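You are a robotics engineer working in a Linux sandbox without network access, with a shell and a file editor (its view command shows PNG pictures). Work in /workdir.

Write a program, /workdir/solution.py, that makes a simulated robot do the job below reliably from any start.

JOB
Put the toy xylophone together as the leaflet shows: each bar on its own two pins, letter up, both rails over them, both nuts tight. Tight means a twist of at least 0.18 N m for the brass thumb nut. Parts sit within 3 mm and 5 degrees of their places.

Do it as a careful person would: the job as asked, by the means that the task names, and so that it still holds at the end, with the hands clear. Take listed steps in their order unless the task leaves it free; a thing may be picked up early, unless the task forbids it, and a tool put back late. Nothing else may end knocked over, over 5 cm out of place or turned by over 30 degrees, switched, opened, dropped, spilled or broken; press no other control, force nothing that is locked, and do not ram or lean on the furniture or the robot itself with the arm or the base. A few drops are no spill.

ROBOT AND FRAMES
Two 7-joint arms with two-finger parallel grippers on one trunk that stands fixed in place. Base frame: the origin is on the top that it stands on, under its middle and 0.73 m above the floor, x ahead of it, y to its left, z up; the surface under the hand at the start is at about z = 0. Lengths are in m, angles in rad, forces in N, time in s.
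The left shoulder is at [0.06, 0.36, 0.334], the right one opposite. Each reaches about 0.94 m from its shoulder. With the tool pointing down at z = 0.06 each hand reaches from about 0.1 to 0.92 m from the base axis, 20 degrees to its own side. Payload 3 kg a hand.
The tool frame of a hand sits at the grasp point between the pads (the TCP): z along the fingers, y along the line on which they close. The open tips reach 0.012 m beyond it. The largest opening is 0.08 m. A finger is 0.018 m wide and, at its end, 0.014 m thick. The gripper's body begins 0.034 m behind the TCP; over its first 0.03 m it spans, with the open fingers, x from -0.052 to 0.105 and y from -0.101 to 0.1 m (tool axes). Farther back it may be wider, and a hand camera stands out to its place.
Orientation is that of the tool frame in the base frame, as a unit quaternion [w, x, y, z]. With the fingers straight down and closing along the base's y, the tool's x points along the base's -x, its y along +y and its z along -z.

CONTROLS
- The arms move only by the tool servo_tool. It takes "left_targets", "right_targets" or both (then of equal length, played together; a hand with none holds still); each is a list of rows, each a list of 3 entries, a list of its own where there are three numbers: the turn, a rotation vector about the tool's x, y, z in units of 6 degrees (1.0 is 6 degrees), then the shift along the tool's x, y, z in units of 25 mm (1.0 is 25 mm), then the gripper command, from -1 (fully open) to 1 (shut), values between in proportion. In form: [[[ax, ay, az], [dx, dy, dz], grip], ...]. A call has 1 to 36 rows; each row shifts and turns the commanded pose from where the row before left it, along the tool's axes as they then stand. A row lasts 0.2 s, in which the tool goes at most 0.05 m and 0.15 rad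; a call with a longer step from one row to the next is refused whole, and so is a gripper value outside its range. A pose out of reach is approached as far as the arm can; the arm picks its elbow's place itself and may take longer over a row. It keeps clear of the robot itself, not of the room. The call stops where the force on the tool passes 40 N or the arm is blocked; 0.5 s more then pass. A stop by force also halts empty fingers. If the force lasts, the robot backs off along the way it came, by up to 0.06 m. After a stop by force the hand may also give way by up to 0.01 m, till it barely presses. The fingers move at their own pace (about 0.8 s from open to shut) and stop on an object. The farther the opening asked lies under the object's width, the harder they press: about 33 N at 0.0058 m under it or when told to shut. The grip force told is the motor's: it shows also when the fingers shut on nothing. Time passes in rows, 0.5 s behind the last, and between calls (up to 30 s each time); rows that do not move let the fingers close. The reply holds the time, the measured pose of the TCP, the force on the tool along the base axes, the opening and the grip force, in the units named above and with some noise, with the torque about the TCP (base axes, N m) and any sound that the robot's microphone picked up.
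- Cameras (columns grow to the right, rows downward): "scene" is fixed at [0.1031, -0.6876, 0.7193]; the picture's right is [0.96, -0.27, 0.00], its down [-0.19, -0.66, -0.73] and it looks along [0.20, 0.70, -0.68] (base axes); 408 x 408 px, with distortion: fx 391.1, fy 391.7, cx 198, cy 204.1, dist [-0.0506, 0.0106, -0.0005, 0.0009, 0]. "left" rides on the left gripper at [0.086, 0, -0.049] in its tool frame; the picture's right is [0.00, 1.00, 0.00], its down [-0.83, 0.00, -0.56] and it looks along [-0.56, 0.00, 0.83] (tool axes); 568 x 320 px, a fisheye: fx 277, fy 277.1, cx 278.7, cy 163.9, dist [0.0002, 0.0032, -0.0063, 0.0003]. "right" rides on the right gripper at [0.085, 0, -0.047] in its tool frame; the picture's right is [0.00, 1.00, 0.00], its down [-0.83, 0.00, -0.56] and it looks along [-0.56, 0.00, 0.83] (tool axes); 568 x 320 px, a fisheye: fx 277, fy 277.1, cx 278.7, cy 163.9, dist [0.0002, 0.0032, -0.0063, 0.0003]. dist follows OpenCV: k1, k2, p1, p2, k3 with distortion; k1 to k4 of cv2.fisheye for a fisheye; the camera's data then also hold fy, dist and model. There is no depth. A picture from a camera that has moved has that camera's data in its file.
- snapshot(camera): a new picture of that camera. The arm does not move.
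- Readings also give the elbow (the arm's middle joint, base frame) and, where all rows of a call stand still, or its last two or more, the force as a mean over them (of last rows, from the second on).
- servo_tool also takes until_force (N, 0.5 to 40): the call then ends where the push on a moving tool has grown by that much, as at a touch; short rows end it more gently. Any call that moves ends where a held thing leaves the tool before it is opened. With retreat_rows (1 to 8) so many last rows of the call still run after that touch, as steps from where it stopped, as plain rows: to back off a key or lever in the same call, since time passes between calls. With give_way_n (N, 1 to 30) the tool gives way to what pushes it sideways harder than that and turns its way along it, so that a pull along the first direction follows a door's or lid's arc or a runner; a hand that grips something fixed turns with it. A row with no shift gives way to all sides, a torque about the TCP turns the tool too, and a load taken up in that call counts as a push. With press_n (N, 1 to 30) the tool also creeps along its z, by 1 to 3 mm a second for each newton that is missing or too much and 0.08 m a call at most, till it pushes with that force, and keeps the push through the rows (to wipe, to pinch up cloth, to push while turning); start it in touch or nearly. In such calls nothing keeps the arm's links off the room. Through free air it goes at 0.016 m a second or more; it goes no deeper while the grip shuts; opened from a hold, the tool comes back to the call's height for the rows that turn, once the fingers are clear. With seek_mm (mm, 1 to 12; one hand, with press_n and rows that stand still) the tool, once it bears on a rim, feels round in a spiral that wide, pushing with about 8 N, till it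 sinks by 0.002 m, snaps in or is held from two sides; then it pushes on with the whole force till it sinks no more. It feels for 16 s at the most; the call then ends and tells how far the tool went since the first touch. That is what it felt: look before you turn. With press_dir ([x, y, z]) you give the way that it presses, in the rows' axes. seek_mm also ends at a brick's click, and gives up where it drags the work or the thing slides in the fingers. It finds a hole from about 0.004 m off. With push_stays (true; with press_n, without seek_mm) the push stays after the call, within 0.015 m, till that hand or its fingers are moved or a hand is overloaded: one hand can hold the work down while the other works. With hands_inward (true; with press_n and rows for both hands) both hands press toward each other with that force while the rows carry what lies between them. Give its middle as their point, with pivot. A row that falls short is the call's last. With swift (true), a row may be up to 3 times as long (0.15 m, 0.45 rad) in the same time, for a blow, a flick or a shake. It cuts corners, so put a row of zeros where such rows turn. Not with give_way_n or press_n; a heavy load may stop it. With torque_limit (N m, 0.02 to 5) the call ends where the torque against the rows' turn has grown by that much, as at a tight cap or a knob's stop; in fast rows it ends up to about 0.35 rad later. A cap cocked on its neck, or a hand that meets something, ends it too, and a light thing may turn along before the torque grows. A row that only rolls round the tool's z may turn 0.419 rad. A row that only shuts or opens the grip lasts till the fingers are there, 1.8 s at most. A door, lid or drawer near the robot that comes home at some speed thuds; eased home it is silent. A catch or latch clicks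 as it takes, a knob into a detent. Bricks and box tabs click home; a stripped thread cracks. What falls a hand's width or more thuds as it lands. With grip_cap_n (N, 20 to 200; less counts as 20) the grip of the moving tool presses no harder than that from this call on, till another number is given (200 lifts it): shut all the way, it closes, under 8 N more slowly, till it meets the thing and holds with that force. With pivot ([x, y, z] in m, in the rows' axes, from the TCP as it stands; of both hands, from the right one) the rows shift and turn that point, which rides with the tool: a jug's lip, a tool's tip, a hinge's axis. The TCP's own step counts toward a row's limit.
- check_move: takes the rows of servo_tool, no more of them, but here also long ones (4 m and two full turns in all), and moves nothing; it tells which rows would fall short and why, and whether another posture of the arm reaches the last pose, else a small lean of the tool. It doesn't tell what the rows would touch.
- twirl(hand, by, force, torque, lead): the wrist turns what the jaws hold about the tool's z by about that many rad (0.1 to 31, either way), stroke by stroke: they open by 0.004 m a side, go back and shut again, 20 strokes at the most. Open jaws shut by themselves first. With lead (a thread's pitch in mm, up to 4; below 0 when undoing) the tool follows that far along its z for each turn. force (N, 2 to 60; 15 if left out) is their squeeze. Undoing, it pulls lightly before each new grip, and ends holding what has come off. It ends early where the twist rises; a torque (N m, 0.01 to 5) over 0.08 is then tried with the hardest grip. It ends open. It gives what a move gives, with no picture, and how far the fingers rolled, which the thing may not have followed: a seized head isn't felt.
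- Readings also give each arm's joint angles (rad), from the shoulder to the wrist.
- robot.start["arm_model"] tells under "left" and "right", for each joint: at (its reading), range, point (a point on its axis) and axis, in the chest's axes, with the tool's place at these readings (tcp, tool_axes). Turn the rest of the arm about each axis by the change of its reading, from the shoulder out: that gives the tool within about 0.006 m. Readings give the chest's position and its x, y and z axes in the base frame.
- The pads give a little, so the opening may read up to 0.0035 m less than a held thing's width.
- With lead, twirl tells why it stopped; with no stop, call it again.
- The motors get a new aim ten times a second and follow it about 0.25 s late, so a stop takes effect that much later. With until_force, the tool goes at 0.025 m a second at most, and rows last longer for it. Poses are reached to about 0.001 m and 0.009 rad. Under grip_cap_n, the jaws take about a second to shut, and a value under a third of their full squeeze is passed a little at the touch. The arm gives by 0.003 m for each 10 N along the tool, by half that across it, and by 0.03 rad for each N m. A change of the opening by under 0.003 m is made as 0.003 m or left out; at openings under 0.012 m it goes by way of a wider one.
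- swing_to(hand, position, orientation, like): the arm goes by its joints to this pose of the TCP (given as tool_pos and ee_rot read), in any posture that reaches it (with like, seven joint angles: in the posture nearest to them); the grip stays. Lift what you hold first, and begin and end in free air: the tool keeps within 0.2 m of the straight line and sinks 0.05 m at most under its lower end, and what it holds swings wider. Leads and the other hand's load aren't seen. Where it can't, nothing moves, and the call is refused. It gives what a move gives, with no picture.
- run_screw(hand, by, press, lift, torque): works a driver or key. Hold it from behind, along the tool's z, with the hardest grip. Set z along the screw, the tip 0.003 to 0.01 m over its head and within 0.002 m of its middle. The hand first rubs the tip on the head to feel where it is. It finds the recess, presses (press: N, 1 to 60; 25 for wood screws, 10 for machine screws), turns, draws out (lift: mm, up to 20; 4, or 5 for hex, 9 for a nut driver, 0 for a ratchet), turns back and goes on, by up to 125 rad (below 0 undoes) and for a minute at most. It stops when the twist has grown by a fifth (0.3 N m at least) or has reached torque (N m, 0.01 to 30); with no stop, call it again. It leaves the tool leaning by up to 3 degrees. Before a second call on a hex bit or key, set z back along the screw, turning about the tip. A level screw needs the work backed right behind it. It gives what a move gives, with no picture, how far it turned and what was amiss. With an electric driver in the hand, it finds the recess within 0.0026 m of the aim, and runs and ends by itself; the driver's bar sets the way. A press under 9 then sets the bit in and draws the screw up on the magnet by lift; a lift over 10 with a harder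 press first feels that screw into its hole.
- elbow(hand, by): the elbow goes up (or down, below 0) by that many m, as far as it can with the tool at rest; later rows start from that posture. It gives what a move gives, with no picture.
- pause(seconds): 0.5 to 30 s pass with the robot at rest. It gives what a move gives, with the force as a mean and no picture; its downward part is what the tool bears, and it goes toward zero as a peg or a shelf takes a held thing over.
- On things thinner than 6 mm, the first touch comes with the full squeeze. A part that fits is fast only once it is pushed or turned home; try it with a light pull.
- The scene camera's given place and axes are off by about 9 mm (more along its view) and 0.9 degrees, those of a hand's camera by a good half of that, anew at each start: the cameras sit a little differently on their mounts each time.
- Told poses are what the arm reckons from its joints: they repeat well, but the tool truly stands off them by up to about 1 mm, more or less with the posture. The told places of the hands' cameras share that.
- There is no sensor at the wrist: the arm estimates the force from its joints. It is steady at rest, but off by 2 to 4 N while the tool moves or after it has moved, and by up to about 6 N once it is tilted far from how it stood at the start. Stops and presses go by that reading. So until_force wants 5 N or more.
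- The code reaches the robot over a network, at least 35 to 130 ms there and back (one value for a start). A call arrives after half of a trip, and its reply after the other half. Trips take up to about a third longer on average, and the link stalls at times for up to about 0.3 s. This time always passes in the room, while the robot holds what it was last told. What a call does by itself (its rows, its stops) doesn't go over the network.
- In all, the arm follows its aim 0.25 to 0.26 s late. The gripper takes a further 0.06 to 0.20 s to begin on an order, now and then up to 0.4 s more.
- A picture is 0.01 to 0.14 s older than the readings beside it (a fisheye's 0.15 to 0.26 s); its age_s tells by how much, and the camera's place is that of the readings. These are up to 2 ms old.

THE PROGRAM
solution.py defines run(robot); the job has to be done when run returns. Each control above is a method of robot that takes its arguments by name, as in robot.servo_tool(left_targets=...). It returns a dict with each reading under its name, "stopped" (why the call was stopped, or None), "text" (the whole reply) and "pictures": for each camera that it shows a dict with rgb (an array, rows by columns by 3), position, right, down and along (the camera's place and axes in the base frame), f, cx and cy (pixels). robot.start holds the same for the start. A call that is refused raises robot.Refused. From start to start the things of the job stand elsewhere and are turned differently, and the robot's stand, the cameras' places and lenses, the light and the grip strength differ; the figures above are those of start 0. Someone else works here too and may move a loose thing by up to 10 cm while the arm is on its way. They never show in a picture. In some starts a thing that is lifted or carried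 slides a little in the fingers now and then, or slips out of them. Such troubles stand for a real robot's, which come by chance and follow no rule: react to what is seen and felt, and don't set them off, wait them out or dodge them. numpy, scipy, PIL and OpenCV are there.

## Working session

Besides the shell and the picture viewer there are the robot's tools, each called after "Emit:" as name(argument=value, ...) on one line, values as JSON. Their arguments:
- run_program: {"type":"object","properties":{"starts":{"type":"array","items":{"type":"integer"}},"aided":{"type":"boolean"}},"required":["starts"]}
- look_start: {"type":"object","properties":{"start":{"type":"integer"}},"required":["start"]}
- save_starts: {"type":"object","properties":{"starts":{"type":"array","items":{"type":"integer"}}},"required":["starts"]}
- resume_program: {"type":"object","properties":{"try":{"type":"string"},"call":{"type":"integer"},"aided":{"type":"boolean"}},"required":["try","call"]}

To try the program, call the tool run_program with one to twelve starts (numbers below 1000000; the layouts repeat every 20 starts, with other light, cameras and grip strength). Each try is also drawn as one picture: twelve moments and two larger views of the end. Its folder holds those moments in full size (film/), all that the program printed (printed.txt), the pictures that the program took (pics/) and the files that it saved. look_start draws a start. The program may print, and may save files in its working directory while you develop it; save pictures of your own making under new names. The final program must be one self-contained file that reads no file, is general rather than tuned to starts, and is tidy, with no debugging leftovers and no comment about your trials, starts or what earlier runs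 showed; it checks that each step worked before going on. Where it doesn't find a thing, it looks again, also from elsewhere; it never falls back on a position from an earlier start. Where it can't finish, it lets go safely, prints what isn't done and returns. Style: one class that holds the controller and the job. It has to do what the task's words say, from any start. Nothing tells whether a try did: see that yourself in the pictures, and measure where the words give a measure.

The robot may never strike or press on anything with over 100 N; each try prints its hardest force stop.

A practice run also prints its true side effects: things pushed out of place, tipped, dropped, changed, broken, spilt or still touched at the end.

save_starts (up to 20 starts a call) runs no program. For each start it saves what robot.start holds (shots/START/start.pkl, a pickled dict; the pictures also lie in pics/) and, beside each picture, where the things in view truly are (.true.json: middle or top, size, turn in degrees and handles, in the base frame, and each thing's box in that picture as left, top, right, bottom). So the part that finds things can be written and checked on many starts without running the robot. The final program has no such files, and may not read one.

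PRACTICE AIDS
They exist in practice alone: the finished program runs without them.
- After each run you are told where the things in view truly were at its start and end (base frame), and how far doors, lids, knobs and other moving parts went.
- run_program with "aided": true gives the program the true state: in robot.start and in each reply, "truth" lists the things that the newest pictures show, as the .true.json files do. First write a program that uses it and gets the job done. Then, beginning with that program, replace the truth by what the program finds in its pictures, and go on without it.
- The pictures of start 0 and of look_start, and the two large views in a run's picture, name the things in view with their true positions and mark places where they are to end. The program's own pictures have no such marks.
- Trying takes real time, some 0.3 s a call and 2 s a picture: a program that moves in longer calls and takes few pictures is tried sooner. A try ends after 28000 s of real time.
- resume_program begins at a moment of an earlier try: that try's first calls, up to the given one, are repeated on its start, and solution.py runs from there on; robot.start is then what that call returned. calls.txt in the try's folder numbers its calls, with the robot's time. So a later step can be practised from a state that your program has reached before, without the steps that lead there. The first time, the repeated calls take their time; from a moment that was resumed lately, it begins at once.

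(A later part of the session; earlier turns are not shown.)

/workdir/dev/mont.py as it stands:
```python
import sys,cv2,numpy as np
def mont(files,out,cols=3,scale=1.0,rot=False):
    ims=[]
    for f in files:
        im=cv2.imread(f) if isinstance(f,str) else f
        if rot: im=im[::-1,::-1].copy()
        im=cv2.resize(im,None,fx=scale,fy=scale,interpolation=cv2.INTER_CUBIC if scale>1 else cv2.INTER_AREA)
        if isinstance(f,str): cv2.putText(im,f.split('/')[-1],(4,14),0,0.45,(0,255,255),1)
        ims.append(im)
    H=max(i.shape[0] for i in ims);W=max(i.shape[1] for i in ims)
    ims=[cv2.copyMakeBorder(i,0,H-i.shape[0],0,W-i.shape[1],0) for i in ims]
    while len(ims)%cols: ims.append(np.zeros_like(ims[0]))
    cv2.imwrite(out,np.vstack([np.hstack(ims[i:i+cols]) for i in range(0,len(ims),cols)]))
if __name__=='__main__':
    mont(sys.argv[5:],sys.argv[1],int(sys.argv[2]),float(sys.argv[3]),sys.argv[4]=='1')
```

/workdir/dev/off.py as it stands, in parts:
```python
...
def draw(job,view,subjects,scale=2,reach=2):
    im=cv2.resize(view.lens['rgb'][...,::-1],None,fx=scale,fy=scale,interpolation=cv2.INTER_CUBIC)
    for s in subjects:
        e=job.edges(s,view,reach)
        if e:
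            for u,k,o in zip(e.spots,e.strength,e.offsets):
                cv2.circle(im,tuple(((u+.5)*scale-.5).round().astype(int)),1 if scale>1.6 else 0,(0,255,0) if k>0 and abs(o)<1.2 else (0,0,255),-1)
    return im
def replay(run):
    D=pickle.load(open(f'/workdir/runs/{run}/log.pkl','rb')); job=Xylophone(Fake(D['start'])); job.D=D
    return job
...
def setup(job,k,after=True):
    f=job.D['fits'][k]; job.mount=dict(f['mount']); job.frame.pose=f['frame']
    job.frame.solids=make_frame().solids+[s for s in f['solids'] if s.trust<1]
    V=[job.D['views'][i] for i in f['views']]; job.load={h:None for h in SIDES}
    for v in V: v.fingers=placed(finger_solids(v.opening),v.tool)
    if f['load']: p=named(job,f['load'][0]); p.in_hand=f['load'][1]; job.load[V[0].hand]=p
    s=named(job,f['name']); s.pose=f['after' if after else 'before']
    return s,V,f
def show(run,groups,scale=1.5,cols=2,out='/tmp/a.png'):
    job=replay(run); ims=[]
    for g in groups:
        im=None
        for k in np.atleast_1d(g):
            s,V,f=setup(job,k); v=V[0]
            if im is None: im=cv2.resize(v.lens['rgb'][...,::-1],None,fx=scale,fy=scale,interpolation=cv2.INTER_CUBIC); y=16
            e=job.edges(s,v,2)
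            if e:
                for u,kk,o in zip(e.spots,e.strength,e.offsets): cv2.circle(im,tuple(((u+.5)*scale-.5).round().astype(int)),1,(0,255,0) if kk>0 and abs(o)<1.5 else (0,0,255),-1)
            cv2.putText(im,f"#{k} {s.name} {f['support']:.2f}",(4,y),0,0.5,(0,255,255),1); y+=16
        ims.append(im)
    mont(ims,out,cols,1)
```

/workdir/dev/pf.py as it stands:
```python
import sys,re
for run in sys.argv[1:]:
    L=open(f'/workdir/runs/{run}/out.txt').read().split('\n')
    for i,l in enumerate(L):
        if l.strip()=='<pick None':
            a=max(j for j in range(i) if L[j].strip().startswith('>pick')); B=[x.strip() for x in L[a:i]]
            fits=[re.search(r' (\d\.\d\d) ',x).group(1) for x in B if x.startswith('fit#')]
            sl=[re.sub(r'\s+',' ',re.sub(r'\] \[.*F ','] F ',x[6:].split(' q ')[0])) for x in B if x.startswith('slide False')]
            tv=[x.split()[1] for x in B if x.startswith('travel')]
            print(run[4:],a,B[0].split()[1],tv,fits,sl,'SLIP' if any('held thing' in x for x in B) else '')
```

Emit:
run_program(starts=[1,12,8,0], aided=true)

```text
start 1: the program ran to its end; ended at 1771 s after 1118 calls; force stops 0; side effects: none; picture: runs/032_start1/film.png
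truly, at the start (base frame, m): xylophone frame middle [0.264, 0.009, 0.035], turned -88.0 degrees; blue tone bar middle [0.242, 0.225, 0.021], turned -90.0 degrees; red tone bar middle [0.242, 0.275, 0.021], turned -90.0 degrees; pink tone bar middle [0.242, 0.325, 0.021], turned -90.0 degrees; yellow tone bar middle [0.242, 0.375, 0.021], turned -90.0 degrees; keeper rail middle [0.3, 0.425, 0.021], turned 0.0 degrees; green tone bar middle [0.229, -0.195, 0.021], turned -89.0 degrees; purple tone bar middle [0.23, -0.245, 0.021], turned -89.0 degrees; orange tone bar middle [0.231, -0.295, 0.021], turned -89.0 degrees; teal tone bar middle [0.232, -0.345, 0.021], turned -89.0 degrees; keeper rail middle [0.291, -0.393, 0.021], turned 1.0 degrees; brass thumb nut middle [0.405, 0.32, 0.017], turned 151.0 degrees; brass thumb nut middle [0.348, -0.301, 0.017], turned 15.0 degrees; xylophone leaflet middle [0.573, -0.001, 0.133], turned -91.0 degrees; pale parts board middle [0.284, -0.294, 0.01], turned -89.0 degrees
truly, at the end (base frame, m): xylophone frame middle [0.263, 0.01, 0.035], turned -89.0 degrees; blue tone bar middle [0.263, -0.044, 0.036], turned -89.0 degrees; red tone bar middle [0.261, 0.13, 0.036], turned -89.0 degrees; pink tone bar middle [0.265, -0.11, 0.036], turned -89.0 degrees; yellow tone bar middle [0.262, 0.063, 0.036], turned -89.0 degrees; keeper rail middle [0.228, 0.009, 0.052], turned -85.0 degrees; green tone bar middle [0.262, 0.03, 0.036], turned -89.0 degrees; purple tone bar middle [0.264, -0.076, 0.036], turned -89.0 degrees; orange tone bar middle [0.261, 0.097, 0.036], turned -89.0 degrees; teal tone bar middle [0.263, -0.01, 0.036], turned -89.0 degrees; keeper rail middle [0.298, 0.011, 0.052], turned 88.0 degrees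; brass thumb nut middle [0.228, 0.009, 0.066], turned 41.0 degrees; brass thumb nut middle [0.298, 0.011, 0.066], turned 28.0 degrees; buggy wing middle [0.4, 0.6, 0.043], turned -90.0 degrees; buggy aerial middle [0.4, 0.655, 0.058], turned -90.0 degrees; dark parts board middle [0.295, 0.325, 0.01], turned -90.0 degrees
truly, parts that move: window sash turns from 0 (shut) to 80 (open) degrees: 0 at the start, 0 to 0 on the way, 0 at the end
done: ['red', 'orange', 'yellow', 'green', 'teal', 'blue', 'purple', 'pink', 'keeper', 'keeper', 'thumb', 'thumb'] t 1771.2 calls 1118 pics 148 cpu 423 []

start 12: the program ran to its end; ended at 1672 s after 1030 calls; force stops 0; side effects: none; picture: runs/032_start12/film.png
truly, at the start (base frame, m): xylophone frame middle [0.26, -0.039, 0.035], turned -89.0 degrees; blue tone bar middle [0.242, 0.16, 0.021], turned -90.0 degrees; red tone bar middle [0.242, 0.21, 0.021], turned -90.0 degrees; pink tone bar middle [0.242, 0.26, 0.021], turned -90.0 degrees; yellow tone bar middle [0.242, 0.31, 0.021], turned -90.0 degrees; keeper rail middle [0.299, 0.36, 0.021], turned 0.0 degrees; green tone bar middle [0.234, -0.248, 0.021], turned -93.0 degrees; purple tone bar middle [0.231, -0.298, 0.021], turned -93.0 degrees; orange tone bar middle [0.228, -0.348, 0.021], turned -93.0 degrees; teal tone bar middle [0.225, -0.397, 0.021], turned -93.0 degrees; keeper rail middle [0.279, -0.451, 0.021], turned -3.0 degrees; brass thumb nut middle [0.431, 0.303, 0.017], turned 146.0 degrees; brass thumb nut middle [0.373, -0.25, 0.017], turned -151.0 degrees; xylophone leaflet middle [0.556, -0.038, 0.133], turned -89.0 degrees; pale parts board middle [0.28, -0.351, 0.01], turned -93.0 degrees
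truly, at the end (base frame, m): xylophone frame middle [0.257, -0.038, 0.035], turned -88.0 degrees; blue tone bar middle [0.258, -0.092, 0.036], turned -89.0 degrees; red tone bar middle [0.254, 0.081, 0.036], turned -89.0 degrees; pink tone bar middle [0.26, -0.157, 0.036], turned -88.0 degrees; yellow tone bar middle [0.256, 0.015, 0.036], turned -88.0 degrees; keeper rail middle [0.222, -0.04, 0.052], turned 95.0 degrees; green tone bar middle [0.257, -0.018, 0.036], turned 92.0 degrees; purple tone bar middle [0.259, -0.124, 0.036], turned -88.0 degrees; orange tone bar middle [0.255, 0.049, 0.036], turned -89.0 degrees; teal tone bar middle [0.258, -0.059, 0.036], turned 91.0 degrees; keeper rail middle [0.291, -0.037, 0.052], turned -92.0 degrees; brass thumb nut middle [0.222, -0.039, 0.066], turned 36.0 degrees; brass thumb nut middle [0.291, -0.037, 0.066], turned -143.0 degrees; pale parts board middle [0.28, -0.351, 0.01], turned -93.0 degrees; dark parts board middle [0.295, 0.26, 0.01], turned -90.0 degrees
done: ['red', 'orange', 'yellow', 'green', 'teal', 'blue', 'purple', 'pink', 'keeper', 'keeper', 'thumb', 'thumb'] t 1672.3 calls 1030 pics 134 cpu 407 []

start 8: the program ran to its end; ended at 2059 s after 1281 calls; force stops 7, the hardest at 40 N; side effects: none; picture: runs/032_start8/film.png
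truly, at the start (base frame, m): xylophone frame middle [0.275, 0.002, 0.035], turned -93.0 degrees; blue tone bar middle [0.292, 0.225, 0.021], turned -90.0 degrees; red tone bar middle [0.292, 0.275, 0.021], turned -90.0 degrees; pink tone bar middle [0.292, 0.325, 0.021], turned -90.0 degrees; yellow tone bar middle [0.292, 0.375, 0.021], turned -90.0 degrees; keeper rail middle [0.35, 0.425, 0.021], turned 0.0 degrees; green tone bar middle [0.293, -0.222, 0.021], turned -91.0 degrees; purple tone bar middle [0.291, -0.272, 0.021], turned -91.0 degrees; orange tone bar middle [0.29, -0.322, 0.021], turned -91.0 degrees; teal tone bar middle [0.289, -0.372, 0.021], turned -91.0 degrees; keeper rail middle [0.345, -0.423, 0.021], turned -1.0 degrees; brass thumb nut middle [0.479, 0.311, 0.017], turned -45.0 degrees; brass thumb nut middle [0.504, -0.244, 0.011], turned 160.0 degrees; xylophone leaflet middle [0.604, 0.001, 0.133], turned -90.0 degrees; pale parts board middle [0.343, -0.323, 0.01], turned -91.0 degrees
truly, at the end (base frame, m): xylophone frame middle [0.27, 0.066, 0.035], turned -23.0 degrees; blue tone bar middle [0.319, 0.046, 0.036], turned -22.0 degrees; red tone bar middle [0.159, 0.112, 0.036], turned -22.0 degrees; pink tone bar middle [0.38, 0.02, 0.036], turned -22.0 degrees; yellow tone bar middle [0.221, 0.086, 0.036], turned -22.0 degrees; keeper rail middle [0.257, 0.033, 0.052], turned -19.0 degrees; green tone bar middle [0.251, 0.073, 0.036], turned 158.0 degrees; purple tone bar middle [0.35, 0.033, 0.036], turned 158.0 degrees; orange tone bar middle [0.19, 0.099, 0.036], turned 158.0 degrees; teal tone bar middle [0.289, 0.058, 0.036], turned 158.0 degrees; keeper rail middle [0.283, 0.097, 0.052], turned 154.0 degrees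; brass thumb nut middle [0.257, 0.033, 0.066], turned -97.0 degrees; brass thumb nut middle [0.283, 0.098, 0.066], turned -131.0 degrees; buggy wing middle [0.45, 0.6, 0.043], turned -90.0 degrees; dark parts board middle [0.345, 0.325, 0.01], turned -90.0 degrees; pale parts board middle [0.343, -0.323, 0.01], turned -92.0 degrees
done: ['red', 'orange', 'yellow', 'green', 'teal', 'blue', 'purple', 'pink', 'keeper', 'keeper', 'thumb', 'thumb'] t 2058.8 calls 1281 pics 211 cpu 421 ['frame 34mm 5deg', 'bar 25mm 5deg', 'bar 53mm 5deg', 'bar 16mm 5deg', 'bar 42mm 5deg', 'bar 37mm 5deg', 'bar 21mm 5deg', 'bar 48mm 5deg']

start 0: the program ran to its end; ended at 1164 s after 782 calls; force stops 1, the hardest at 40 N; side effects: none; picture: runs/032_start0/film.png
truly, at the start (base frame, m): xylophone frame middle [0.266, 0.02, 0.035], turned 6.0 degrees; blue tone bar middle [0.293, 0.275, 0.021], turned -90.0 degrees; red tone bar middle [0.293, 0.325, 0.021], turned -90.0 degrees; pink tone bar middle [0.293, 0.375, 0.021], turned -90.0 degrees; yellow tone bar middle [0.293, 0.425, 0.021], turned -90.0 degrees; keeper rail middle [0.35, 0.475, 0.021], turned 0.0 degrees; green tone bar middle [0.287, -0.162, 0.021], turned -94.0 degrees; purple tone bar middle [0.284, -0.212, 0.021], turned -94.0 degrees; orange tone bar middle [0.281, -0.262, 0.021], turned -94.0 degrees; teal tone bar middle [0.278, -0.312, 0.021], turned -94.0 degrees; keeper rail middle [0.332, -0.365, 0.021], turned -4.0 degrees; brass thumb nut middle [0.453, 0.306, 0.017], turned 60.0 degrees; brass thumb nut middle [0.496, -0.284, 0.009], turned 113.0 degrees; xylophone leaflet middle [0.615, 0.043, 0.133], turned -89.0 degrees; pale parts board middle [0.333, -0.265, 0.01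], turned -94.0 degrees; window sash middle [0.852, 0.007, 0.685], turned to 0.0 degrees (shut 0.0, open 80.0)
truly, at the end (base frame, m): xylophone frame middle [0.267, 0.021, 0.035], turned 6.0 degrees; blue tone bar middle [0.321, 0.026, 0.036], turned 6.0 degrees; red tone bar middle [0.148, 0.008, 0.036], turned 6.0 degrees; pink tone bar middle [0.386, 0.033, 0.036], turned 6.0 degrees; yellow tone bar middle [0.214, 0.015, 0.036], turned 6.0 degrees; keeper rail middle [0.27, -0.014, 0.052], turned -171.0 degrees; green tone bar middle [0.247, 0.018, 0.036], turned -174.0 degrees; purple tone bar middle [0.353, 0.03, 0.036], turned -174.0 degrees; orange tone bar middle [0.181, 0.011, 0.036], turned -174.0 degrees; teal tone bar middle [0.288, 0.023, 0.036], turned -174.0 degrees; keeper rail middle [0.264, 0.055, 0.052], turned -177.0 degrees; brass thumb nut middle [0.271, -0.014, 0.066], turned -15.0 degrees; brass thumb nut middle [0.263, 0.055, 0.066], turned 160.0 degrees; dark parts board middle [0.345, 0.375, 0.01], turned -90.0 degrees; buggy wing middle [0.45, 0.65, 0.043], turned -90.0 degrees; pale parts board middle [0.334, -0.265, 0.01], turned -94.0 degrees
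truly, parts that move: window sash turns from 0 (shut) to 80 (open) degrees: 0 at the start, 0 to 0 on the way, 0 at the end
done: ['red', 'orange', 'yellow', 'green', 'teal', 'blue', 'purple', 'pink', 'keeper', 'keeper', 'thumb', 'thumb'] t 1163.5 calls 782 pics 123 cpu 152 []
```

```bash
cd /workdir/dev; python3 sum2.py 032_start8 032_start0 032_start1 032_start12 | cut -c1-420; grep -h "mount" ../runs/032_*/out.txt | cut -c1-40,140-260; grep -n "MOVED\|STOP.*passed\|STOP.*blocked" ../runs/032_start8/out.txt ../runs/032_start0/out.txt | grep -v "tone bar" | cut -c1-200 | head -30
```

```text
== 032_start8
 LOCATE-frame
47 red: pick placed
86 orange: pick placed
124 yellow: (slip) pick-FAIL M@164(0.98 z21 t0 e1) pick-FAIL M@204(0.98 z21 t0 e1) pick placed
242 green: pick placed
280 teal: pick placed
318 blue: pick placed
356 purple: pick placed
395 pink: pick placed |inspect
487 keeper: pick placed
525 keeper: pick placed |inspect
585 thumb: M@620(0.93 z17 t0 e1) pick-FAIL M-FAIL@638( z17 t0 e539) LOCATE-thumb M@676(0.95 z17 t0 e0) pick placed tighten
767 thumb: M@802(0.92 z11 t45 e2) pick-FAIL M@850(0.91 z11 t45 e2) pick-FAIL M-FAIL@898(0.62 z11 t45 e4) LOCATE-thumb M@937(0.94 z11 t45 e2) pick-FAIL M@986(0.67 z11 t45 e2) pick-FAIL M@1034(0.92 z11 t45 e2) pick-FAIL M@1082(0.91 z11 t45 e2) pick-FAIL M-FAIL@1130(0.63 z11 t45 e2) LOCATE-thumb M@1169(0.92 z11 t45 e2) pick-FAIL M-FAIL@1212(0.52 z11 t45 e3) LOCATE-thumb M@1251(0.91 z11 t45 e2) pick SETDOWN M@1314(0.95 z
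== 032_start0
 LOCATE-frame
45 red: pick placed
83 orange: pick placed
122 yellow: pick placed
160 green: pick placed
198 teal: pick placed
236 blue: pick placed
274 purple: pick placed
312 pink: pick placed |inspect
404 keeper: pick placed
442 keeper: pick placed |inspect
502 thumb: M@537(0.89 z17 t0 e2) pick placed tighten
634 thumb: M@669(0.88 z9 t0 e1) [servo_tool stopped in row 1 (right hand): the force on the tool p] pick-FAIL M@716(0.84 z9 t0 e1) pick placed tighten |inspect M@852(0.94 z66 t0 e1)
== 032_start1
 LOCATE-frame
47 red: pick placed
85 orange: pick-FAIL M@124(0.99 z21 t0 e1) pick-FAIL M@163(0.98 z21 t0 e1) pick placed
201 yellow: pick placed
239 green: pick placed
277 teal: pick SETDOWN M@401(0.96 z21 t0 e2) pick-FAIL M@441(0.96 z21 t0 e2) pick placed
488 blue: pick placed
526 purple: pick placed
564 pink: pick placed |inspect
657 keeper: pick placed
696 keeper: pick placed |inspect
757 thumb: M@792(0.81 z17 t0 e1) pick [servo_tool stopped in row 5 (left hand): it sank and bears again,] placed tighten
885 thumb: M@923(0.95 z17 t0 e1) pick placed tighten |inspect M@1055(0.89 z66 t0 e1)
== 032_start12
 LOCATE-frame
45 red: pick placed
83 orange: pick-FAIL M@119(0.88 z21 t0 e1) pick-FAIL M@157(0.91 z21 t0 e2) pick placed
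197 yellow: pick placed
236 green: pick placed
274 teal: pick placed
319 blue: pick placed
357 purple: pick-FAIL M@397(0.65 z21 t0 e1) pick-FAIL M@435(0.62 z21 t0 e1) pick placed
475 pink: pick placed |inspect
567 keeper: pick placed
607 keeper: pick placed |inspect
677 thumb: M@712(0.93 z17 t0 e1) pick placed tighten
802 thumb: M@840(0.95 z17 t0 e2) pick [servo_tool stopped in row 5 (right hand): it sank and bears again] placed tighten |inspect M@974(0.91 z66 t0 e3)
   fit#1 v1 frame 0.91 [265.9  19.   -0.
   fit#2 v7 frame 0.88 [264.4  20.7  -0.6]
     STOP servo_tool stopped in row 5 (r
     STOP servo_tool stopped in row 4 (r
     STOP servo_tool stopped in row 3 (r
     STOP servo_tool stopped in row 4 (l
     STOP servo_tool stopped in row 6 (l
   fit#8 v1 frame 0.92 [263.9   9.1   0.
   fit#9 v7 frame 0.90 [263.9   8.7   0.5]
     STOP servo_tool stopped in row 7 (l
     STOP servo_tool stopped in row 3 (l
     STOP servo_tool stopped in row 6 (l
     STOP servo_tool stopped in row 5 (l
   fit#1 v1 frame 0.86 [259.5 -39.2   0.
   fit#2 v7 frame 0.89 [262.1 -39.1   0.
     STOP servo_tool stopped in row 3 (r
     STOP servo_tool stopped in row 4 (r
     STOP servo_tool stopped in row 2 (r
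     STOP servo_tool stopped in row 3 (r
   fit#8 v1 frame 0.90 [274.4   1.    0.
   fit#9 v7 frame 0.90 [272.8   0.9   0.6]
     STOP servo_tool stopped in row 2 (l
     STOP servo_tool stopped in row 4 (l
     STOP servo_tool stopped in row 4 (r
     STOP servo_tool stopped in row 3 (r
       STOP servo_tool stopped in row 3 
       STOP servo_tool stopped in row 3 
../runs/032_start8/out.txt:1519:      MOVED xylophone frame (array([0.3, 0. , 0. ]), -93.0) [0.265, 0.01, 0.066] -88.0 15
../runs/032_start8/out.txt:1534:      MOVED xylophone frame (array([0.3, 0. , 0.1]), -88.0) [0.262, 0.02, 0.065] -63.0 15
../runs/032_start8/out.txt:1548:      MOVED xylophone frame (array([0.3, 0. , 0.1]), -63.0) [0.281, 0.023, 0.213] -43.0 18
../runs/032_start8/out.txt:1559:      MOVED xylophone frame (array([0.3, 0. , 0.2]), -43.0) [0.364, 0.034, 0.212] -43.0 18
../runs/032_start8/out.txt:1574:      MOVED xylophone frame (array([0.4, 0. , 0.2]), -43.0) [0.258, 0.069, 0.035] -4.0 0
../runs/032_start8/out.txt:1627:       STOP servo_tool stopped in row 18 (left hand): the force on the tool passed its limit at 40 N (the readings are from after the
../runs/032_start8/out.txt:1634:       STOP servo_tool stopped in row 15 (left hand): the force on the tool passed its limit at 40 N (the readings are from after the
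../runs/032_start8/out.txt:1638:       STOP servo_tool stopped in row 18 (left hand): the force on the tool passed its limit at 40 N (the readings are from after the
../runs/032_start8/out.txt:1645:       STOP servo_tool stopped in row 17 (left hand): the force on the tool passed its limit at 40 N (the readings are from after the
../runs/032_start8/out.txt:1649:       STOP servo_tool stopped in row 16 (left hand): the force on the tool passed its limit at 40 N (the readings are from after the
../runs/032_start8/out.txt:1653:       STOP servo_tool stopped in row 16 (left hand): the force on the tool passed its limit at 40 N (the readings are from after the
../runs/032_start8/out.txt:1657:       STOP servo_tool stopped in row 13 (left hand): the force on the tool passed its limit at 40 N (the readings are from after the
../runs/032_start8/out.txt:1677:      MOVED xylophone frame (array([0.3, 0.1, 0. ]), -4.0) [0.27, 0.066, 0.035] -23.0 0
../runs/032_start0/out.txt:680:     STOP servo_tool stopped in row 1 (right hand): the force on the tool passed its limit at 40 N (the readings are from after the
```

```bash
cd /workdir/runs; for s in 1 12 8 0; do stat -c '%n %w %y' 032_start$s/solution.py 032_start$s/log.pkl | cut -c1-30,35-44,71-80; done; grep -h "mount" 032_*/out.txt | grep "fit#" | sed -E 's/ d \[.*mount/ mount/' | cut -c1-150; sed -n '1345,1560p' 032_start8/out.txt | grep -v "fit#.* 0\.[0-5]\|reach_for\|ROLL\|slide True" | cut -c1-190 | awk 'NR<75' | sed -E "s/\('frame[^)]*\), //"
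```

```text
032_start1/solution.py 2026-1211:00:15.111:00:15.1
032_start1/log.pkl 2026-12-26 0:40.760480:40.83846
032_start12/solution.py 2026-1 11:00:15. 11:00:15.
032_start12/log.pkl 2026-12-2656:00.262456:00.3344
032_start8/solution.py 2026-1211:00:14.211:00:14.2
032_start8/log.pkl 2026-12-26 9:44.908369:45.07448
032_start0/solution.py 2026-1211:00:15.511:00:15.5
032_start0/log.pkl 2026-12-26 1:10.292431:10.35842
   fit#1 v1 frame 0.91 [265.9  19.   -0. ] r[-0.  -0.   6.2] mount [1.8 5.6 1.2] r[0.3 0.1 0.3]
   fit#2 v7 frame 0.88 [264.4  20.7  -0. ] r[-0.   0.   6.5] mount [  1.3   1.  -14.1] r[-0.5  0.  -0.6]
   fit#8 v1 frame 0.92 [263.9   9.1   0. ] r[  0.   -0.  -88.5] mount [-0.4 -4.9  1.7] r[-0.6  0.2  0.1]
   fit#9 v7 frame 0.90 [263.9   8.7   0. ] r[ -0.   -0.1 -88.4] mount [-6.2 -2.   5.6] r[ 0.   0.5 -0.5]
   fit#1 v1 frame 0.86 [259.5 -39.2   0. ] r[ -0.   -0.  -88.8] mount [-3.9 -2.7  6.3] r[0.3 0.4 0.3]
   fit#2 v7 frame 0.89 [262.1 -39.1   0. ] r[  0.   -0.  -88.7] mount [-4.1 -2.6  2.4] r[ 0.2  0.  -0.4]
   fit#8 v1 frame 0.90 [274.4   1.    0. ] r[ -0.   -0.  -93.5] mount [ 0.6  3.2 10.5] r[0.4 0.1 0.6]
   fit#9 v7 frame 0.90 [272.8   0.9   0. ] r[ -0.1  -0.  -93.7] mount [ 1.4 -5.9  1.7] r[-0.7 -0.2  0.6]
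      TRUTH [('nut', [0.239, 0.003, 0.066], 0, -157.0), ('nut', [0.394, -0.143, 0.009], 0, 154.0)]
     swing 0 tilt 0 0 0 rot 90 z 0.13 0.12 0.12 dev 0.00 [ 2.2  0.9 -1.5  2.6  1.3  1.  -0.7] [ 0.   0.1 -0.  -0.   0.1  0.1  1.5] [ 395.7 -141.2  124.9] err 0.37
     travel right 0 [ 394.9 -141.5  124.7] q [ 2.  -1.1 -1.6  2.6 -1.4  1.1 -2.8] risk [0.1] calls 10 cpu 1.7
      TRUTH [('nut', [0.239, 0.003, 0.066], 0, -157.0), ('nut', [0.394, -0.143, 0.009], 0, 154.0)]
     fit#637 v181 thumb nut 0.64 [ 392.4 -143.5    9.1] r[-0.4  1.8 47.5] d [-3.4 -0.3 -2.4] r[ -5.1 -15.6  -0.3] 
     fit#641 v181 thumb nut 0.65 [ 392.3 -143.6    9.1] r[-1.1  2.6 29.7] d [ 1.2  2.1 -0.7] r[ -0.3 -38.2  -0.5] 
  <measure True
  >pick thumb nut t=1599.8 n=995
       travel right 0 [ 392.5 -143.1  115.3] q [ 2.1 -1.1 -1.6  2.6 -1.4  1.1 -1.7] risk [0.2] calls 1 cpu 0.3
      TRUTH [('nut', [0.239, 0.003, 0.066], 0, -157.0), ('nut', [0.394, -0.143, 0.009], 0, 154.0)]
      TRUTH [('nut', [0.239, 0.003, 0.066], 0, -157.0), ('nut', [0.394, -0.143, 0.009], 0, 154.0)]
      TRUTH [('nut', [0.239, 0.003, 0.066], 0, -157.0), ('nut', [0.395, -0.142, 0.102], 0, 154.0)]
  <pick right
  >place right thumb nut t=1619.5 n=1007
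    >line_up right thumb nut t=1619.5 n=1007
       travel right 2 [307.4  -2.9 115. ] q [ 2.5 -1.2 -1.7  2.5 -1.4  1.2 -1.8] risk [0.4] calls 2 cpu 2.4
      TRUTH [('nut', [0.239, 0.003, 0.066], 0, -157.0), ('nut', [0.305, -0.002, 0.102], 0, 180.0)]
      TRUTH [('nut', [0.239, 0.003, 0.066], 0, -157.0), ('nut', [0.308, -0.001, 0.093], 0, -180.0)]
      TRUTH [('nut', [0.239, 0.003, 0.066], 0, -157.0), ('nut', [0.308, -0.002, 0.083], 0, 180.0)]
  <place True
      TRUTH [('nut', [0.239, 0.003, 0.066], 0, -157.0), ('nut', [0.309, -0.001, 0.072], 0, 179.0)]
  >check_seat thumb nut  t=1639.0 n=1023
  <check_seat None
  >tighten thumb nut t=1639.0 n=1023
     travel right 3 [312.   -2.3 115.2] q [ 2.5 -1.2 -1.7  2.5 -1.4  1.2 -1.2] risk [0.2] calls 1 cpu 1.2
      TRUTH [('nut', [0.239, 0.003, 0.066], 0, -157.0), ('nut', [0.309, -0.001, 0.072], 0, 179.0)]
     STOP servo_tool stopped in row 4 (right hand): the torque grew by the amount asked; the commanded pose is now the measured one
     STOP servo_tool stopped in row 3 (right hand): the torque grew by the amount asked; the commanded pose is now the measured one
      TRUTH [('nut', [0.24, 0.003, 0.066], 0, -157.0), ('nut', [0.309, -0.001, 0.066], 0, 158.0)]
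    >check_seat thumb nut  t=1775.8 n=1108
    <check_seat None
  <tighten None
<put_on None
>inspect  t=1775.8 n=1108
   travel right 0 [312.5  -1.5 136. ] q [ 2.5 -1.1 -1.7  2.4 -0.9  1.1  1.6] risk [0.2] calls 1 cpu 0.6
      TRUTH [('nut', [0.24, 0.003, 0.066], 0, -157.0), ('nut', [0.309, -0.001, 0.066], 0, 158.0)]
  >check_seat thumb nut  t=1779.7 n=1111
    >measure thumb nut t=1779.7 n=1111
       travel left 8 [242.9   3.2 124.3] q [-0.6  0.8  1.5  2.6 -1.2  0.9 -2.4] risk [0.1] calls 3 cpu 0.7
      TRUTH [('nut', [0.24, 0.003, 0.066], 0, -157.0), ('nut', [0.309, -0.001, 0.066], 0, 158.0)]
       travel left 0 [244.7   2.  124.5] q [-0.6  0.8  1.5  2.6 -1.2  0.9  1.5] risk [0.1] calls 2 cpu 0.6
      TRUTH [('nut', [0.24, 0.003, 0.066], 0, -157.0), ('nut', [0.309, -0.001, 0.066], 0, 158.0)]
       travel left 0 [243.3   0.9 124.3] q [-0.6  1.   1.5  2.6 -1.3  1.  -0.1] risk [0.1] calls 1 cpu 0.6
      TRUTH [('nut', [0.24, 0.003, 0.066], 0, -157.0), ('nut', [0.309, -0.001, 0.066], 0, 158.0)]
       fit#694 v194 thumb nut 0.88 [239.4   2.6  65.7] r[  0.    1.7 -28.1] d [-0.4 -0.6  1.5] r[ -1.1 -39.4   1.6] 
    <measure True
  <check_seat None
  >put_on thumb nut t=1808.2 n=1127
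    >pick thumb nut t=1808.2 n=1127
         travel left 0 [240.1   3.  114.7] q [-0.6  1.1  1.5  2.6 -1.4  1.1 -1.9] risk [0.1] calls 1 cpu 0.3
      TRUTH [('nut', [0.24, 0.003, 0.066], 0, -157.0), ('nut', [0.309, -0.001, 0.066], 0, 158.0)]
      TRUTH [('nut', [0.24, 0.003, 0.066], 0, -157.0), ('nut', [0.309, -0.001, 0.066], 0, 158.0)]
      MOVED xylophone frame (array([0.3, 0. , 0. ]), -93.0) [0.265, 0.01, 0.066] -88.0 15
      MOVED blue tone bar (array([ 0.3, -0.1,  0. ]), -93.0) [0.267, -0.043, 0.059] -88.0 15
      MOVED red tone bar (array([0.3, 0.1, 0. ]), -93.0) [0.262, 0.128, 0.085] -88.0 15
      MOVED pink tone bar (array([ 0.3, -0.1,  0. ]), -93.0) [0.268, -0.109, 0.048] -88.0 15
      MOVED yellow tone bar (array([0.3, 0.1, 0. ]), -93.0) [0.264, 0.062, 0.075] -88.0 15
      MOVED green tone bar (array([0.3, 0. , 0. ]), 86.0) [0.265, 0.03, 0.07] 91.0 15
      MOVED purple tone bar (array([ 0.3, -0.1,  0. ]), 87.0) [0.268, -0.076, 0.054] 92.0 15
      MOVED orange tone bar (array([0.3, 0.1, 0. ]), 87.0) [0.263, 0.095, 0.08] 92.0 15
      MOVED teal tone bar (array([ 0.3, -0. ,  0. ]), 87.0) [0.266, -0.01, 0.064] 92.0 15
      TRUTH [('nut', [0.238, 0.003, 0.104], 15, -150.0), ('nut', [0.306, 0.007, 0.089], 15, 165.0)]
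    <pick left
    >place left thumb nut t=1827.1 n=1139
      >line_up left thumb nut t=1827.1 n=1139
         travel left 2 [242.4   2.6 115.5] q [-0.5  1.   1.5  2.6 -1.4  1.1 -1.5] risk [0.3] calls 1 cpu 1.8
      MOVED xylophone frame (array([0.3, 0. , 0.1]), -88.0) [0.262, 0.02, 0.065] -63.0 15
      MOVED blue tone bar (array([ 0.3, -0. ,  0.1]), -88.0) [0.287, -0.026, 0.059] -63.0 15
      MOVED red tone bar (array([0.3, 0.1, 0.1]), -88.0) [0.209, 0.125, 0.084] -63.0 15
      MOVED pink tone bar (array([ 0.3, -0.1,  0. ]), -88.0) [0.317, -0.085, 0.049] -62.0 15
      MOVED yellow tone bar (array([0.3, 0.1, 0.1]), -88.0) [0.238, 0.067, 0.074] -63.0 15
      MOVED green tone bar (array([0.3, 0. , 0.1]), 91.0) [0.254, 0.038, 0.069] 117.0 15
      MOVED purple tone bar (array([ 0.3, -0.1,  0.1]), 92.0) [0.302, -0.056, 0.054] 118.0 15
      MOVED orange tone bar (array([0.3, 0.1, 0.1]), 92.0) [0.224, 0.096, 0.079] 117.0 15
```

```bash
cd /workdir/runs; for s in 1 12 8 0; do stat -c '%n %y' 032_start$s/log.pkl; done; uptime; cd ../dev; python3 pf.py 032_start8 032_start0 032_start12 032_start1 | cut -c1-200; sed -n '670,690p' ../runs/032_start0/out.txt | cut -c1-200; sed -n '804,818p' ../runs/032_start8/out.txt | cut -c1-200
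```

```text
032_start1/log.pkl 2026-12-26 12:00:40.838467756 +0000
032_start12/log.pkl 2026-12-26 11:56:00.334457504 +0000
032_start8/log.pkl 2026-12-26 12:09:45.074487647 +0000
032_start0/log.pkl 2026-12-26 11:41:10.358424976 +0000
 12:12:00 up 10:38,  0 users,  load average: 0.11, 0.09, 0.16
start8 125 yellow ['left'] ['0.97', '0.93'] ['False [292.2 375.1 115. ] err [ -0.1 -0.6 -30.5] F [-1.3, -1.9, 0.4] op 0.0'] SLIP
start8 165 yellow ['left'] ['0.97', '0.93'] ['False [292.6 384.1 30.4] err [-0.6 0.5 7.1] F [0.8, -1.3, -0.9] op 0.038'] 
start8 621 thumb ['left'] ['0.93', '0.12'] [] 
start8 803 thumb ['right'] ['0.82', '0.71'] ['False [ 501.9 -240.8 18.9] err [-2.2 1.9 10. ] F [0.5, -1.7, 3.0] op 0.0385'] 
start8 851 thumb ['right'] ['0.81', '0.69'] ['False [ 509.3 -243.7 20. ] err [-4.6 2.9 11.6] F [-1.1, -2.3, 3.1] op 0.0387'] 
start8 939 thumb ['right'] ['0.82', '0.67'] ['False [ 505.6 -243. 20.9] err [-3.9 2.9 10.1] F [-1.0, -1.3, 2.1] op 0.0387'] 
start8 987 thumb ['right'] ['0.72', '0.76'] ['False [ 501.6 -240. 19.5] err [-2.6 3.2 10.2] F [-0.4, -0.6, 1.4] op 0.0389'] 
start8 1035 thumb ['right'] ['0.81', '0.68'] ['False [ 505.7 -241.7 19.4] err [-3.8 2. 11.1] F [-1.1, -2.6, 2.1] op 0.0387'] 
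start8 1083 thumb ['right'] ['0.88', '0.63'] ['False [ 505.3 -243.3 20.2] err [-4.9 2.2 10.5] F [-0.1, -2.1, 2.5] op 0.0387'] 
start8 1171 thumb ['right'] ['0.39'] [] 
start0 670 thumb ['right'] ['0.89', '0.81'] [] 
start12 84 orange ['right'] ['0.97'] ['False [ 257. -349.4 63.9] err [-4.3 -0.7 48.9] F [0.1, 1.0, 0.3] op 0.0384'] 
start12 120 orange ['right'] ['0.97'] ['False [ 257. -349.7 64.9] err [-2.2 0.8 43.4] F [1.9, 0.0, -0.9] op 0.0384'] 
start12 358 purple ['right'] ['0.93'] ['False [ 246.4 -297.8 64.4] err [-5.2 -1.5 48. ] F [0.4, -0.3, 0.7] op 0.038'] 
start12 398 purple ['right'] ['0.96'] ['False [ 246.1 -295.7 65. ] err [-2. -2.3 48.8] F [-0.5, 2.1, 1.7] op 0.038'] 
start1 86 orange ['right'] ['0.96'] ['False [ 257.1 -294.5 64.9] err [-0.5 -0.2 21. ] F [-0.4, 1.2, -0.8] op 0.0385'] 
start1 125 orange ['right'] ['0.96'] ['False [ 257. -294.3 65.2] err [-0.2 0.4 19.9] F [-0.2, -0.4, -0.3] op 0.0385'] 
start1 402 teal ['right'] ['0.97'] ['False [ 245.8 -345.5 64.9] err [-0. 0.5 46.4] F [1.1, 1.6, 0.3] op 0.0378'] 
  <measure True
  >pick thumb nut t=899.9 n=620
    >reach_for thumb nut t=899.9 n=620
       travel right 4 [ 496.  -282.4  115.4] q [-1.3  1.   1.4  2.5 -1.3  1.1  0.2] risk [0.1] calls 2 cpu 1.2
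      TRUTH [('frame', [0.266, 0.02, 0.035], 0, 6.0), ('nut', [0.27, -0.014, 0.066], 0, -15.0), ('nut', [0.496, -0.284, 0.009], 0, 113.0)]
     fit#243 v105 thumb nut 0.89 [ 496.2 -282.5    8.6] r[-0.1  0.  -0. ] d [ 0.1  0.4 -0.2] r[-0.1  0.  -0. ] 
     slide True [ 496.2 -282.5   54.1] err [-0.1 -0.  -0.2] [-0.04, 0.11, 0.03] F [0.5, 1.8, 0.9] op 0.0399 q [-1.2  1.1  1.2  2.4 -1.5  1.   0.3]
      TRUTH [('frame', [0.266, 0.02, 0.035], 0, 6.0), ('nut', [0.27, -0.014, 0.066], 0, -15.0), ('nut', [0.496, -0.284, 0.009], 0, 113.0)]
     fit#244 v106 thumb nut 0.81 [ 496.2 -282.5    8.4] r[-0.1  0.1 -0. ] d [-0.  -0.  -0.3] r[-0.1  0.1 -0. ] 
     slide True [ 496.2 -282.5   18.9] err [0.3 0.1 1.5] [0.04, -0.11, 0.13] F [-1.9, 0.0, 5.7] op 0.0398 q [-1.2  1.1  1.2  2.4 -1.5  1.   0.3]
     STOP servo_tool stopped in row 1 (right hand): the force on the tool passed its limit at 40 N (the readings are from after the
     slide True [ 497.1 -281.9  115. ] err [-1.  -0.3 -0.7] [0.0, -0.0, 0.0] F [0.7, 0.3, -0.6] op 0.0322 q [-1.3  1.   1.4  2.5 -1.3  1.1  0.2]
  <pick None
  >measure thumb nut t=923.9 n=632
     travel right 0 [ 496.8 -281.8  126.8] q [-1.4  1.   1.5  2.5 -1.3  1.1 -0.1] risk [0.] calls 1 cpu 0.5
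      TRUTH [('frame', [0.266, 0.02, 0.035], 0, 6.0), ('nut', [0.27, -0.014, 0.066], 0, -15.0), ('nut', [0.496, -0.284, 0.009], 0, 114.0)]
     travel right 8 [ 497.1 -281.4  126.5] q [-1.4  1.   1.4  2.5 -1.2  1.   0.6] risk [0.] calls 1 cpu 0.5
      TRUTH [('frame', [0.266, 0.02, 0.035], 0, 6.0), ('nut', [0.27, -0.014, 0.066], 0, -15.0), ('nut', [0.496, -0.284, 0.009], 0, 114.0)]
     travel right 8 [ 497.8 -282.2  126.6] q [-1.5 -0.8  1.7  2.5  1.1  0.9  0.5] risk [0.4] calls 3 cpu 0.6
      TRUTH [('frame', [0.266, 0.02, 0.035], 0, 6.0), ('nut', [0.27, -0.014, 0.066], 0, -15.0), ('nut', [0.496, -0.284, 0.009], 0, 114.0)]
     fit#245 v107 thumb nut 0.84 [ 496.8 -283.     8.3] r[-0.3 -3.9  0.2] d [-0.3 -1.2 -1.4] r[-0.4 -3.9 -0. ] 
  >pick thumb nut t=1044.0 n=683
    >reach_for thumb nut t=1044.0 n=683
       slide True [ 484.6 -275.9  115. ] err [ 0.1 -0.1 -0.1] [0.0, -0.0, 0.0] F [-0.1, -2.0, 0.4] op 0.0227 q [-1.4 -1.   1.7  2.6  1.6  1.1  1.1]
       travel right 0 [ 502.6 -239.7  115.7] q [-1.2 -1.1  1.8  2.5  1.4  0.7 -0.8] risk [0.8] calls 2 cpu 1.2
      TRUTH [('frame', [0.274, 0.001, 0.035], 0, -94.0), ('nut', [0.239, 0.003, 0.066], 0, -157.0), ('nut', [0.504, -0.244, 0.011], 45, 160.0)]
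     fit#321 v124 thumb nut 0.82 [ 502.3 -243.1    9.4] r[-6.2 45.9 50.2] d [-0.1  0.2 -0.8] r[0. 0. 0.] 
     slide True [ 491.8 -233.1   51.3] err [-0.3 -0.7 -1.2] [0.11, -0.04, -0.24] F [1.0, -2.1, 1.3] op 0.0387 q [-1.3 -1.1  2.   2.5  1.6  0.6 -0.9]
      TRUTH [('frame', [0.274, 0.001, 0.035], 0, -94.0), ('nut', [0.239, 0.003, 0.066], 0, -157.0), ('nut', [0.504, -0.244, 0.011], 45, 160.0)]
     fit#322 v125 thumb nut 0.71 [ 502.4 -243.5    9.7] r[-6.2 45.8 50.2] d [-0.5 -0.2  0.1] r[ 0.  -0.1  0. ] 
     STOP servo_tool stopped in row 8 (right hand): the force on the tool changed by as much as was asked; the commanded pose now l
     slide False [ 501.9 -240.8   18.9] err [-2.2  1.9 10. ] [0.03, 0.03, -0.32] F [0.5, -1.7, 3.0] op 0.0385 q [-1.4 -1.2  2.1  2.4  1.7  0.6 -0.9]
     slide True [ 499.7 -238.9  115. ] err [-0.8  1.  -0.3] [-0.03, 0.13, 0.1] F [1.7, -1.7, -1.7] op 0.0387 q [-1.2 -1.1  1.8  2.5  1.4  0.7 -0.8]
  <pick None
  >measure thumb nut t=1065.6 n=693
     travel right 2 [ 479.8 -289.7  148.7] q [-1.4 -0.9  1.5  2.6  1.5  1.1 -2. ] risk [0.1] calls 1 cpu 1.3
```

```bash
cd /workdir/dev; cat > t26.py <<'E'
from off import *
job=replay('032_start8'); F=job.D['fits']; V=job.D['views']
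ims=[]
for k in (321,322):
    s,vs,f=setup(job,k); ims.append(draw(job,vs[0],[s],1)); T=vs[0].tool; print(T.round(3))
job=replay('032_start0')
for k in (243,244):
    s,vs,f=setup(job,k); ims.append(draw(job,vs[0],[s],1))
mont(ims,'/tmp/a.png',2,1)
E
python3 t26.py; grep -n -A12 ">pick thumb" ../runs/032_start8/out.txt | awk -F- '$1>1250 && $1<1275' | grep -v TRUTH | cut -c1-180;  grep -A10 ">pick thumb" ../runs/025_start8/out.txt | grep -v TRUTH | grep "slide\|fit" | cut -c1-180 | head -12
```

```text
[[-0.92 -0.28  0.29  0.5 ]
 [-0.34  0.92 -0.2  -0.24]
 [-0.21 -0.28 -0.94  0.12]
 [ 0.    0.    0.    1.  ]]
[[-0.92 -0.27  0.29  0.49]
 [-0.34  0.92 -0.2  -0.23]
 [-0.21 -0.28 -0.94  0.05]
 [ 0.    0.    0.    1.  ]]
1254:  >pick thumb nut t=1428.8 n=893
1255-    >reach_for thumb nut t=1428.8 n=893
1256-       slide True [ 489.6 -273.5  115. ] err [-0.3 -0.3  0.2] [0.0, -0.0, 0.0] F [-0.7, -0.3, 0.0] op 0.0387 q [ 1.7  1.  -1.5  2.6  1.6  1.2  1.1]
1257-       travel right 0 [ 504.  -243.4  115.6] q [ 1.8  1.  -1.4  2.5  1.5  1.  -1.4] risk [0.7] calls 3 cpu 1.9
1259-     fit#604 v170 thumb nut 0.80 [ 503.2 -243.2    9. ] r[-7.9 47.  50.5] d [ 0.9  0.2 -0.2] r[ 0.3  0.1 -0. ] 
1260-     slide True [ 499.1 -246.3   53. ] err [-0.  -0.3 -1. ] [0.03, -0.33, 0.47] F [1.3, -1.8, 3.2] op 0.0387 q [ 1.7  1.1 -1.2  2.5  1.7  1.  -1.5]
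1262-     fit#605 v171 thumb nut 0.74 [ 503.5 -242.9    9.4] r[-8.  46.8 50.6] d [0.  0.  0.6] r[-0.1 -0.2 -0. ] 
1263-     STOP servo_tool stopped in row 9 (right hand): the force on the tool changed by as much as was asked; the commanded pose now l
1264-     slide False [ 504.2 -242.4   18.9] err [0.6 0.4 1. ] [0.14, 0.06, 0.1] F [-0.6, -2.1, 3.3] op 0.0387 q [ 1.6  1.1 -1.1  2.4  1.8  0.9 -1.5]
1265-     slide True [ 504.7 -241.9  115. ] err [-0.5  0.6  0. ] [-0.0, -0.0, -0.0] F [1.2, -2.2, -1.9] op 0.0248 q [ 1.8  1.  -1.4  2.5  1.5  1.  -1.4]
     fit#191 v81 thumb nut 0.94 [478.7 310.8  17.2] r[ -0.7   0.5 180. ] d [ 0.  -0.1  0.1] r[-0.1 -0.1  0. ] 
     slide True [478.7 310.8  62.7] err [0.1 0.3 0.2] [0.18, 0.42, -0.01] F [0.8, -0.2, -0.9] op 0.0391 q [-1.6 -1.   1.9  2.5  1.4  1.  -1.6]
     fit#192 v82 thumb nut 0.91 [478.3 311.2  17.5] r[  0.1   0.1 180. ] d [ 0.4 -0.4  0.3] r[ 0.  -0.1  0. ] 
     slide True [478.3 311.2  28. ] err [-0.2  0.3 -0. ] [0.21, -0.09, -0.01] F [-1.2, -1.3, 1.9] op 0.0391 q [-1.6 -1.1  2.   2.5  1.5  0.9 -1.6]
     slide True [478.  311.5 115. ] err [-0.7 -0.1 -0.3] [0.04, 0.11, 0.0] F [0.5, -0.8, -0.9] op 0.0254 q [-1.4 -1.   1.7  2.5  1.3  1.  -1.5]
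     fit#230 v92 thumb nut 0.75 [ 502.4 -242.1    8. ] r[-12.7  45.8  28.4] d [ 1.   2.3 -0.8] r[-0.4  0.1  0. ] 
     slide True [ 503.2 -241.6   52.4] err [ 0.2  0.5 -0. ] [0.17, 0.01, -0.04] F [0.3, -2.7, 3.5] op 0.0392 q [ 1.7  1.  -1.2  2.5  1.7  0.9 -1.3]
     fit#231 v93 thumb nut 0.74 [ 504.9 -241.6    7.8] r[-12.8  45.3  28.5] d [ 1.8 -0.9  1.6] r[-0.1 -0.5  0. ] 
     slide False [ 505.6 -241.1   17.3] err [-0.3 -0.4  2.9] [-0.11, 0.07, -0.18] F [0.5, -1.7, 2.9] op 0.0394 q [ 1.6  1.1 -1.1  2.4  1.8  0.9 -1.4]
     slide True [ 505.3 -241.5  115. ] err [ 0.1  0.3 -0.5] [-0.03, 0.11, 0.0] F [-0.6, -2.6, -0.2] op 0.0247 q [ 1.8  1.  -1.4  2.5  1.5  0.9 -1.2]
     fit#258 v98 thumb nut 0.86 [ 494.8 -245.2   12.9] r[ 19.7  90.8 -19.2] d [-0.6 -1.3 -0.2] r[-0.4 -0.2  0. ] 
     slide True [ 495.1 -245.4   55.4] err [ 0.5 -0.1 -0.2] [-0.01, 0.04, -0.1] F [0.2, -0.8, 2.4] op 0.032 q [ 1.6  1.  -1.2  2.4  1.4  1.  -1.8]
```

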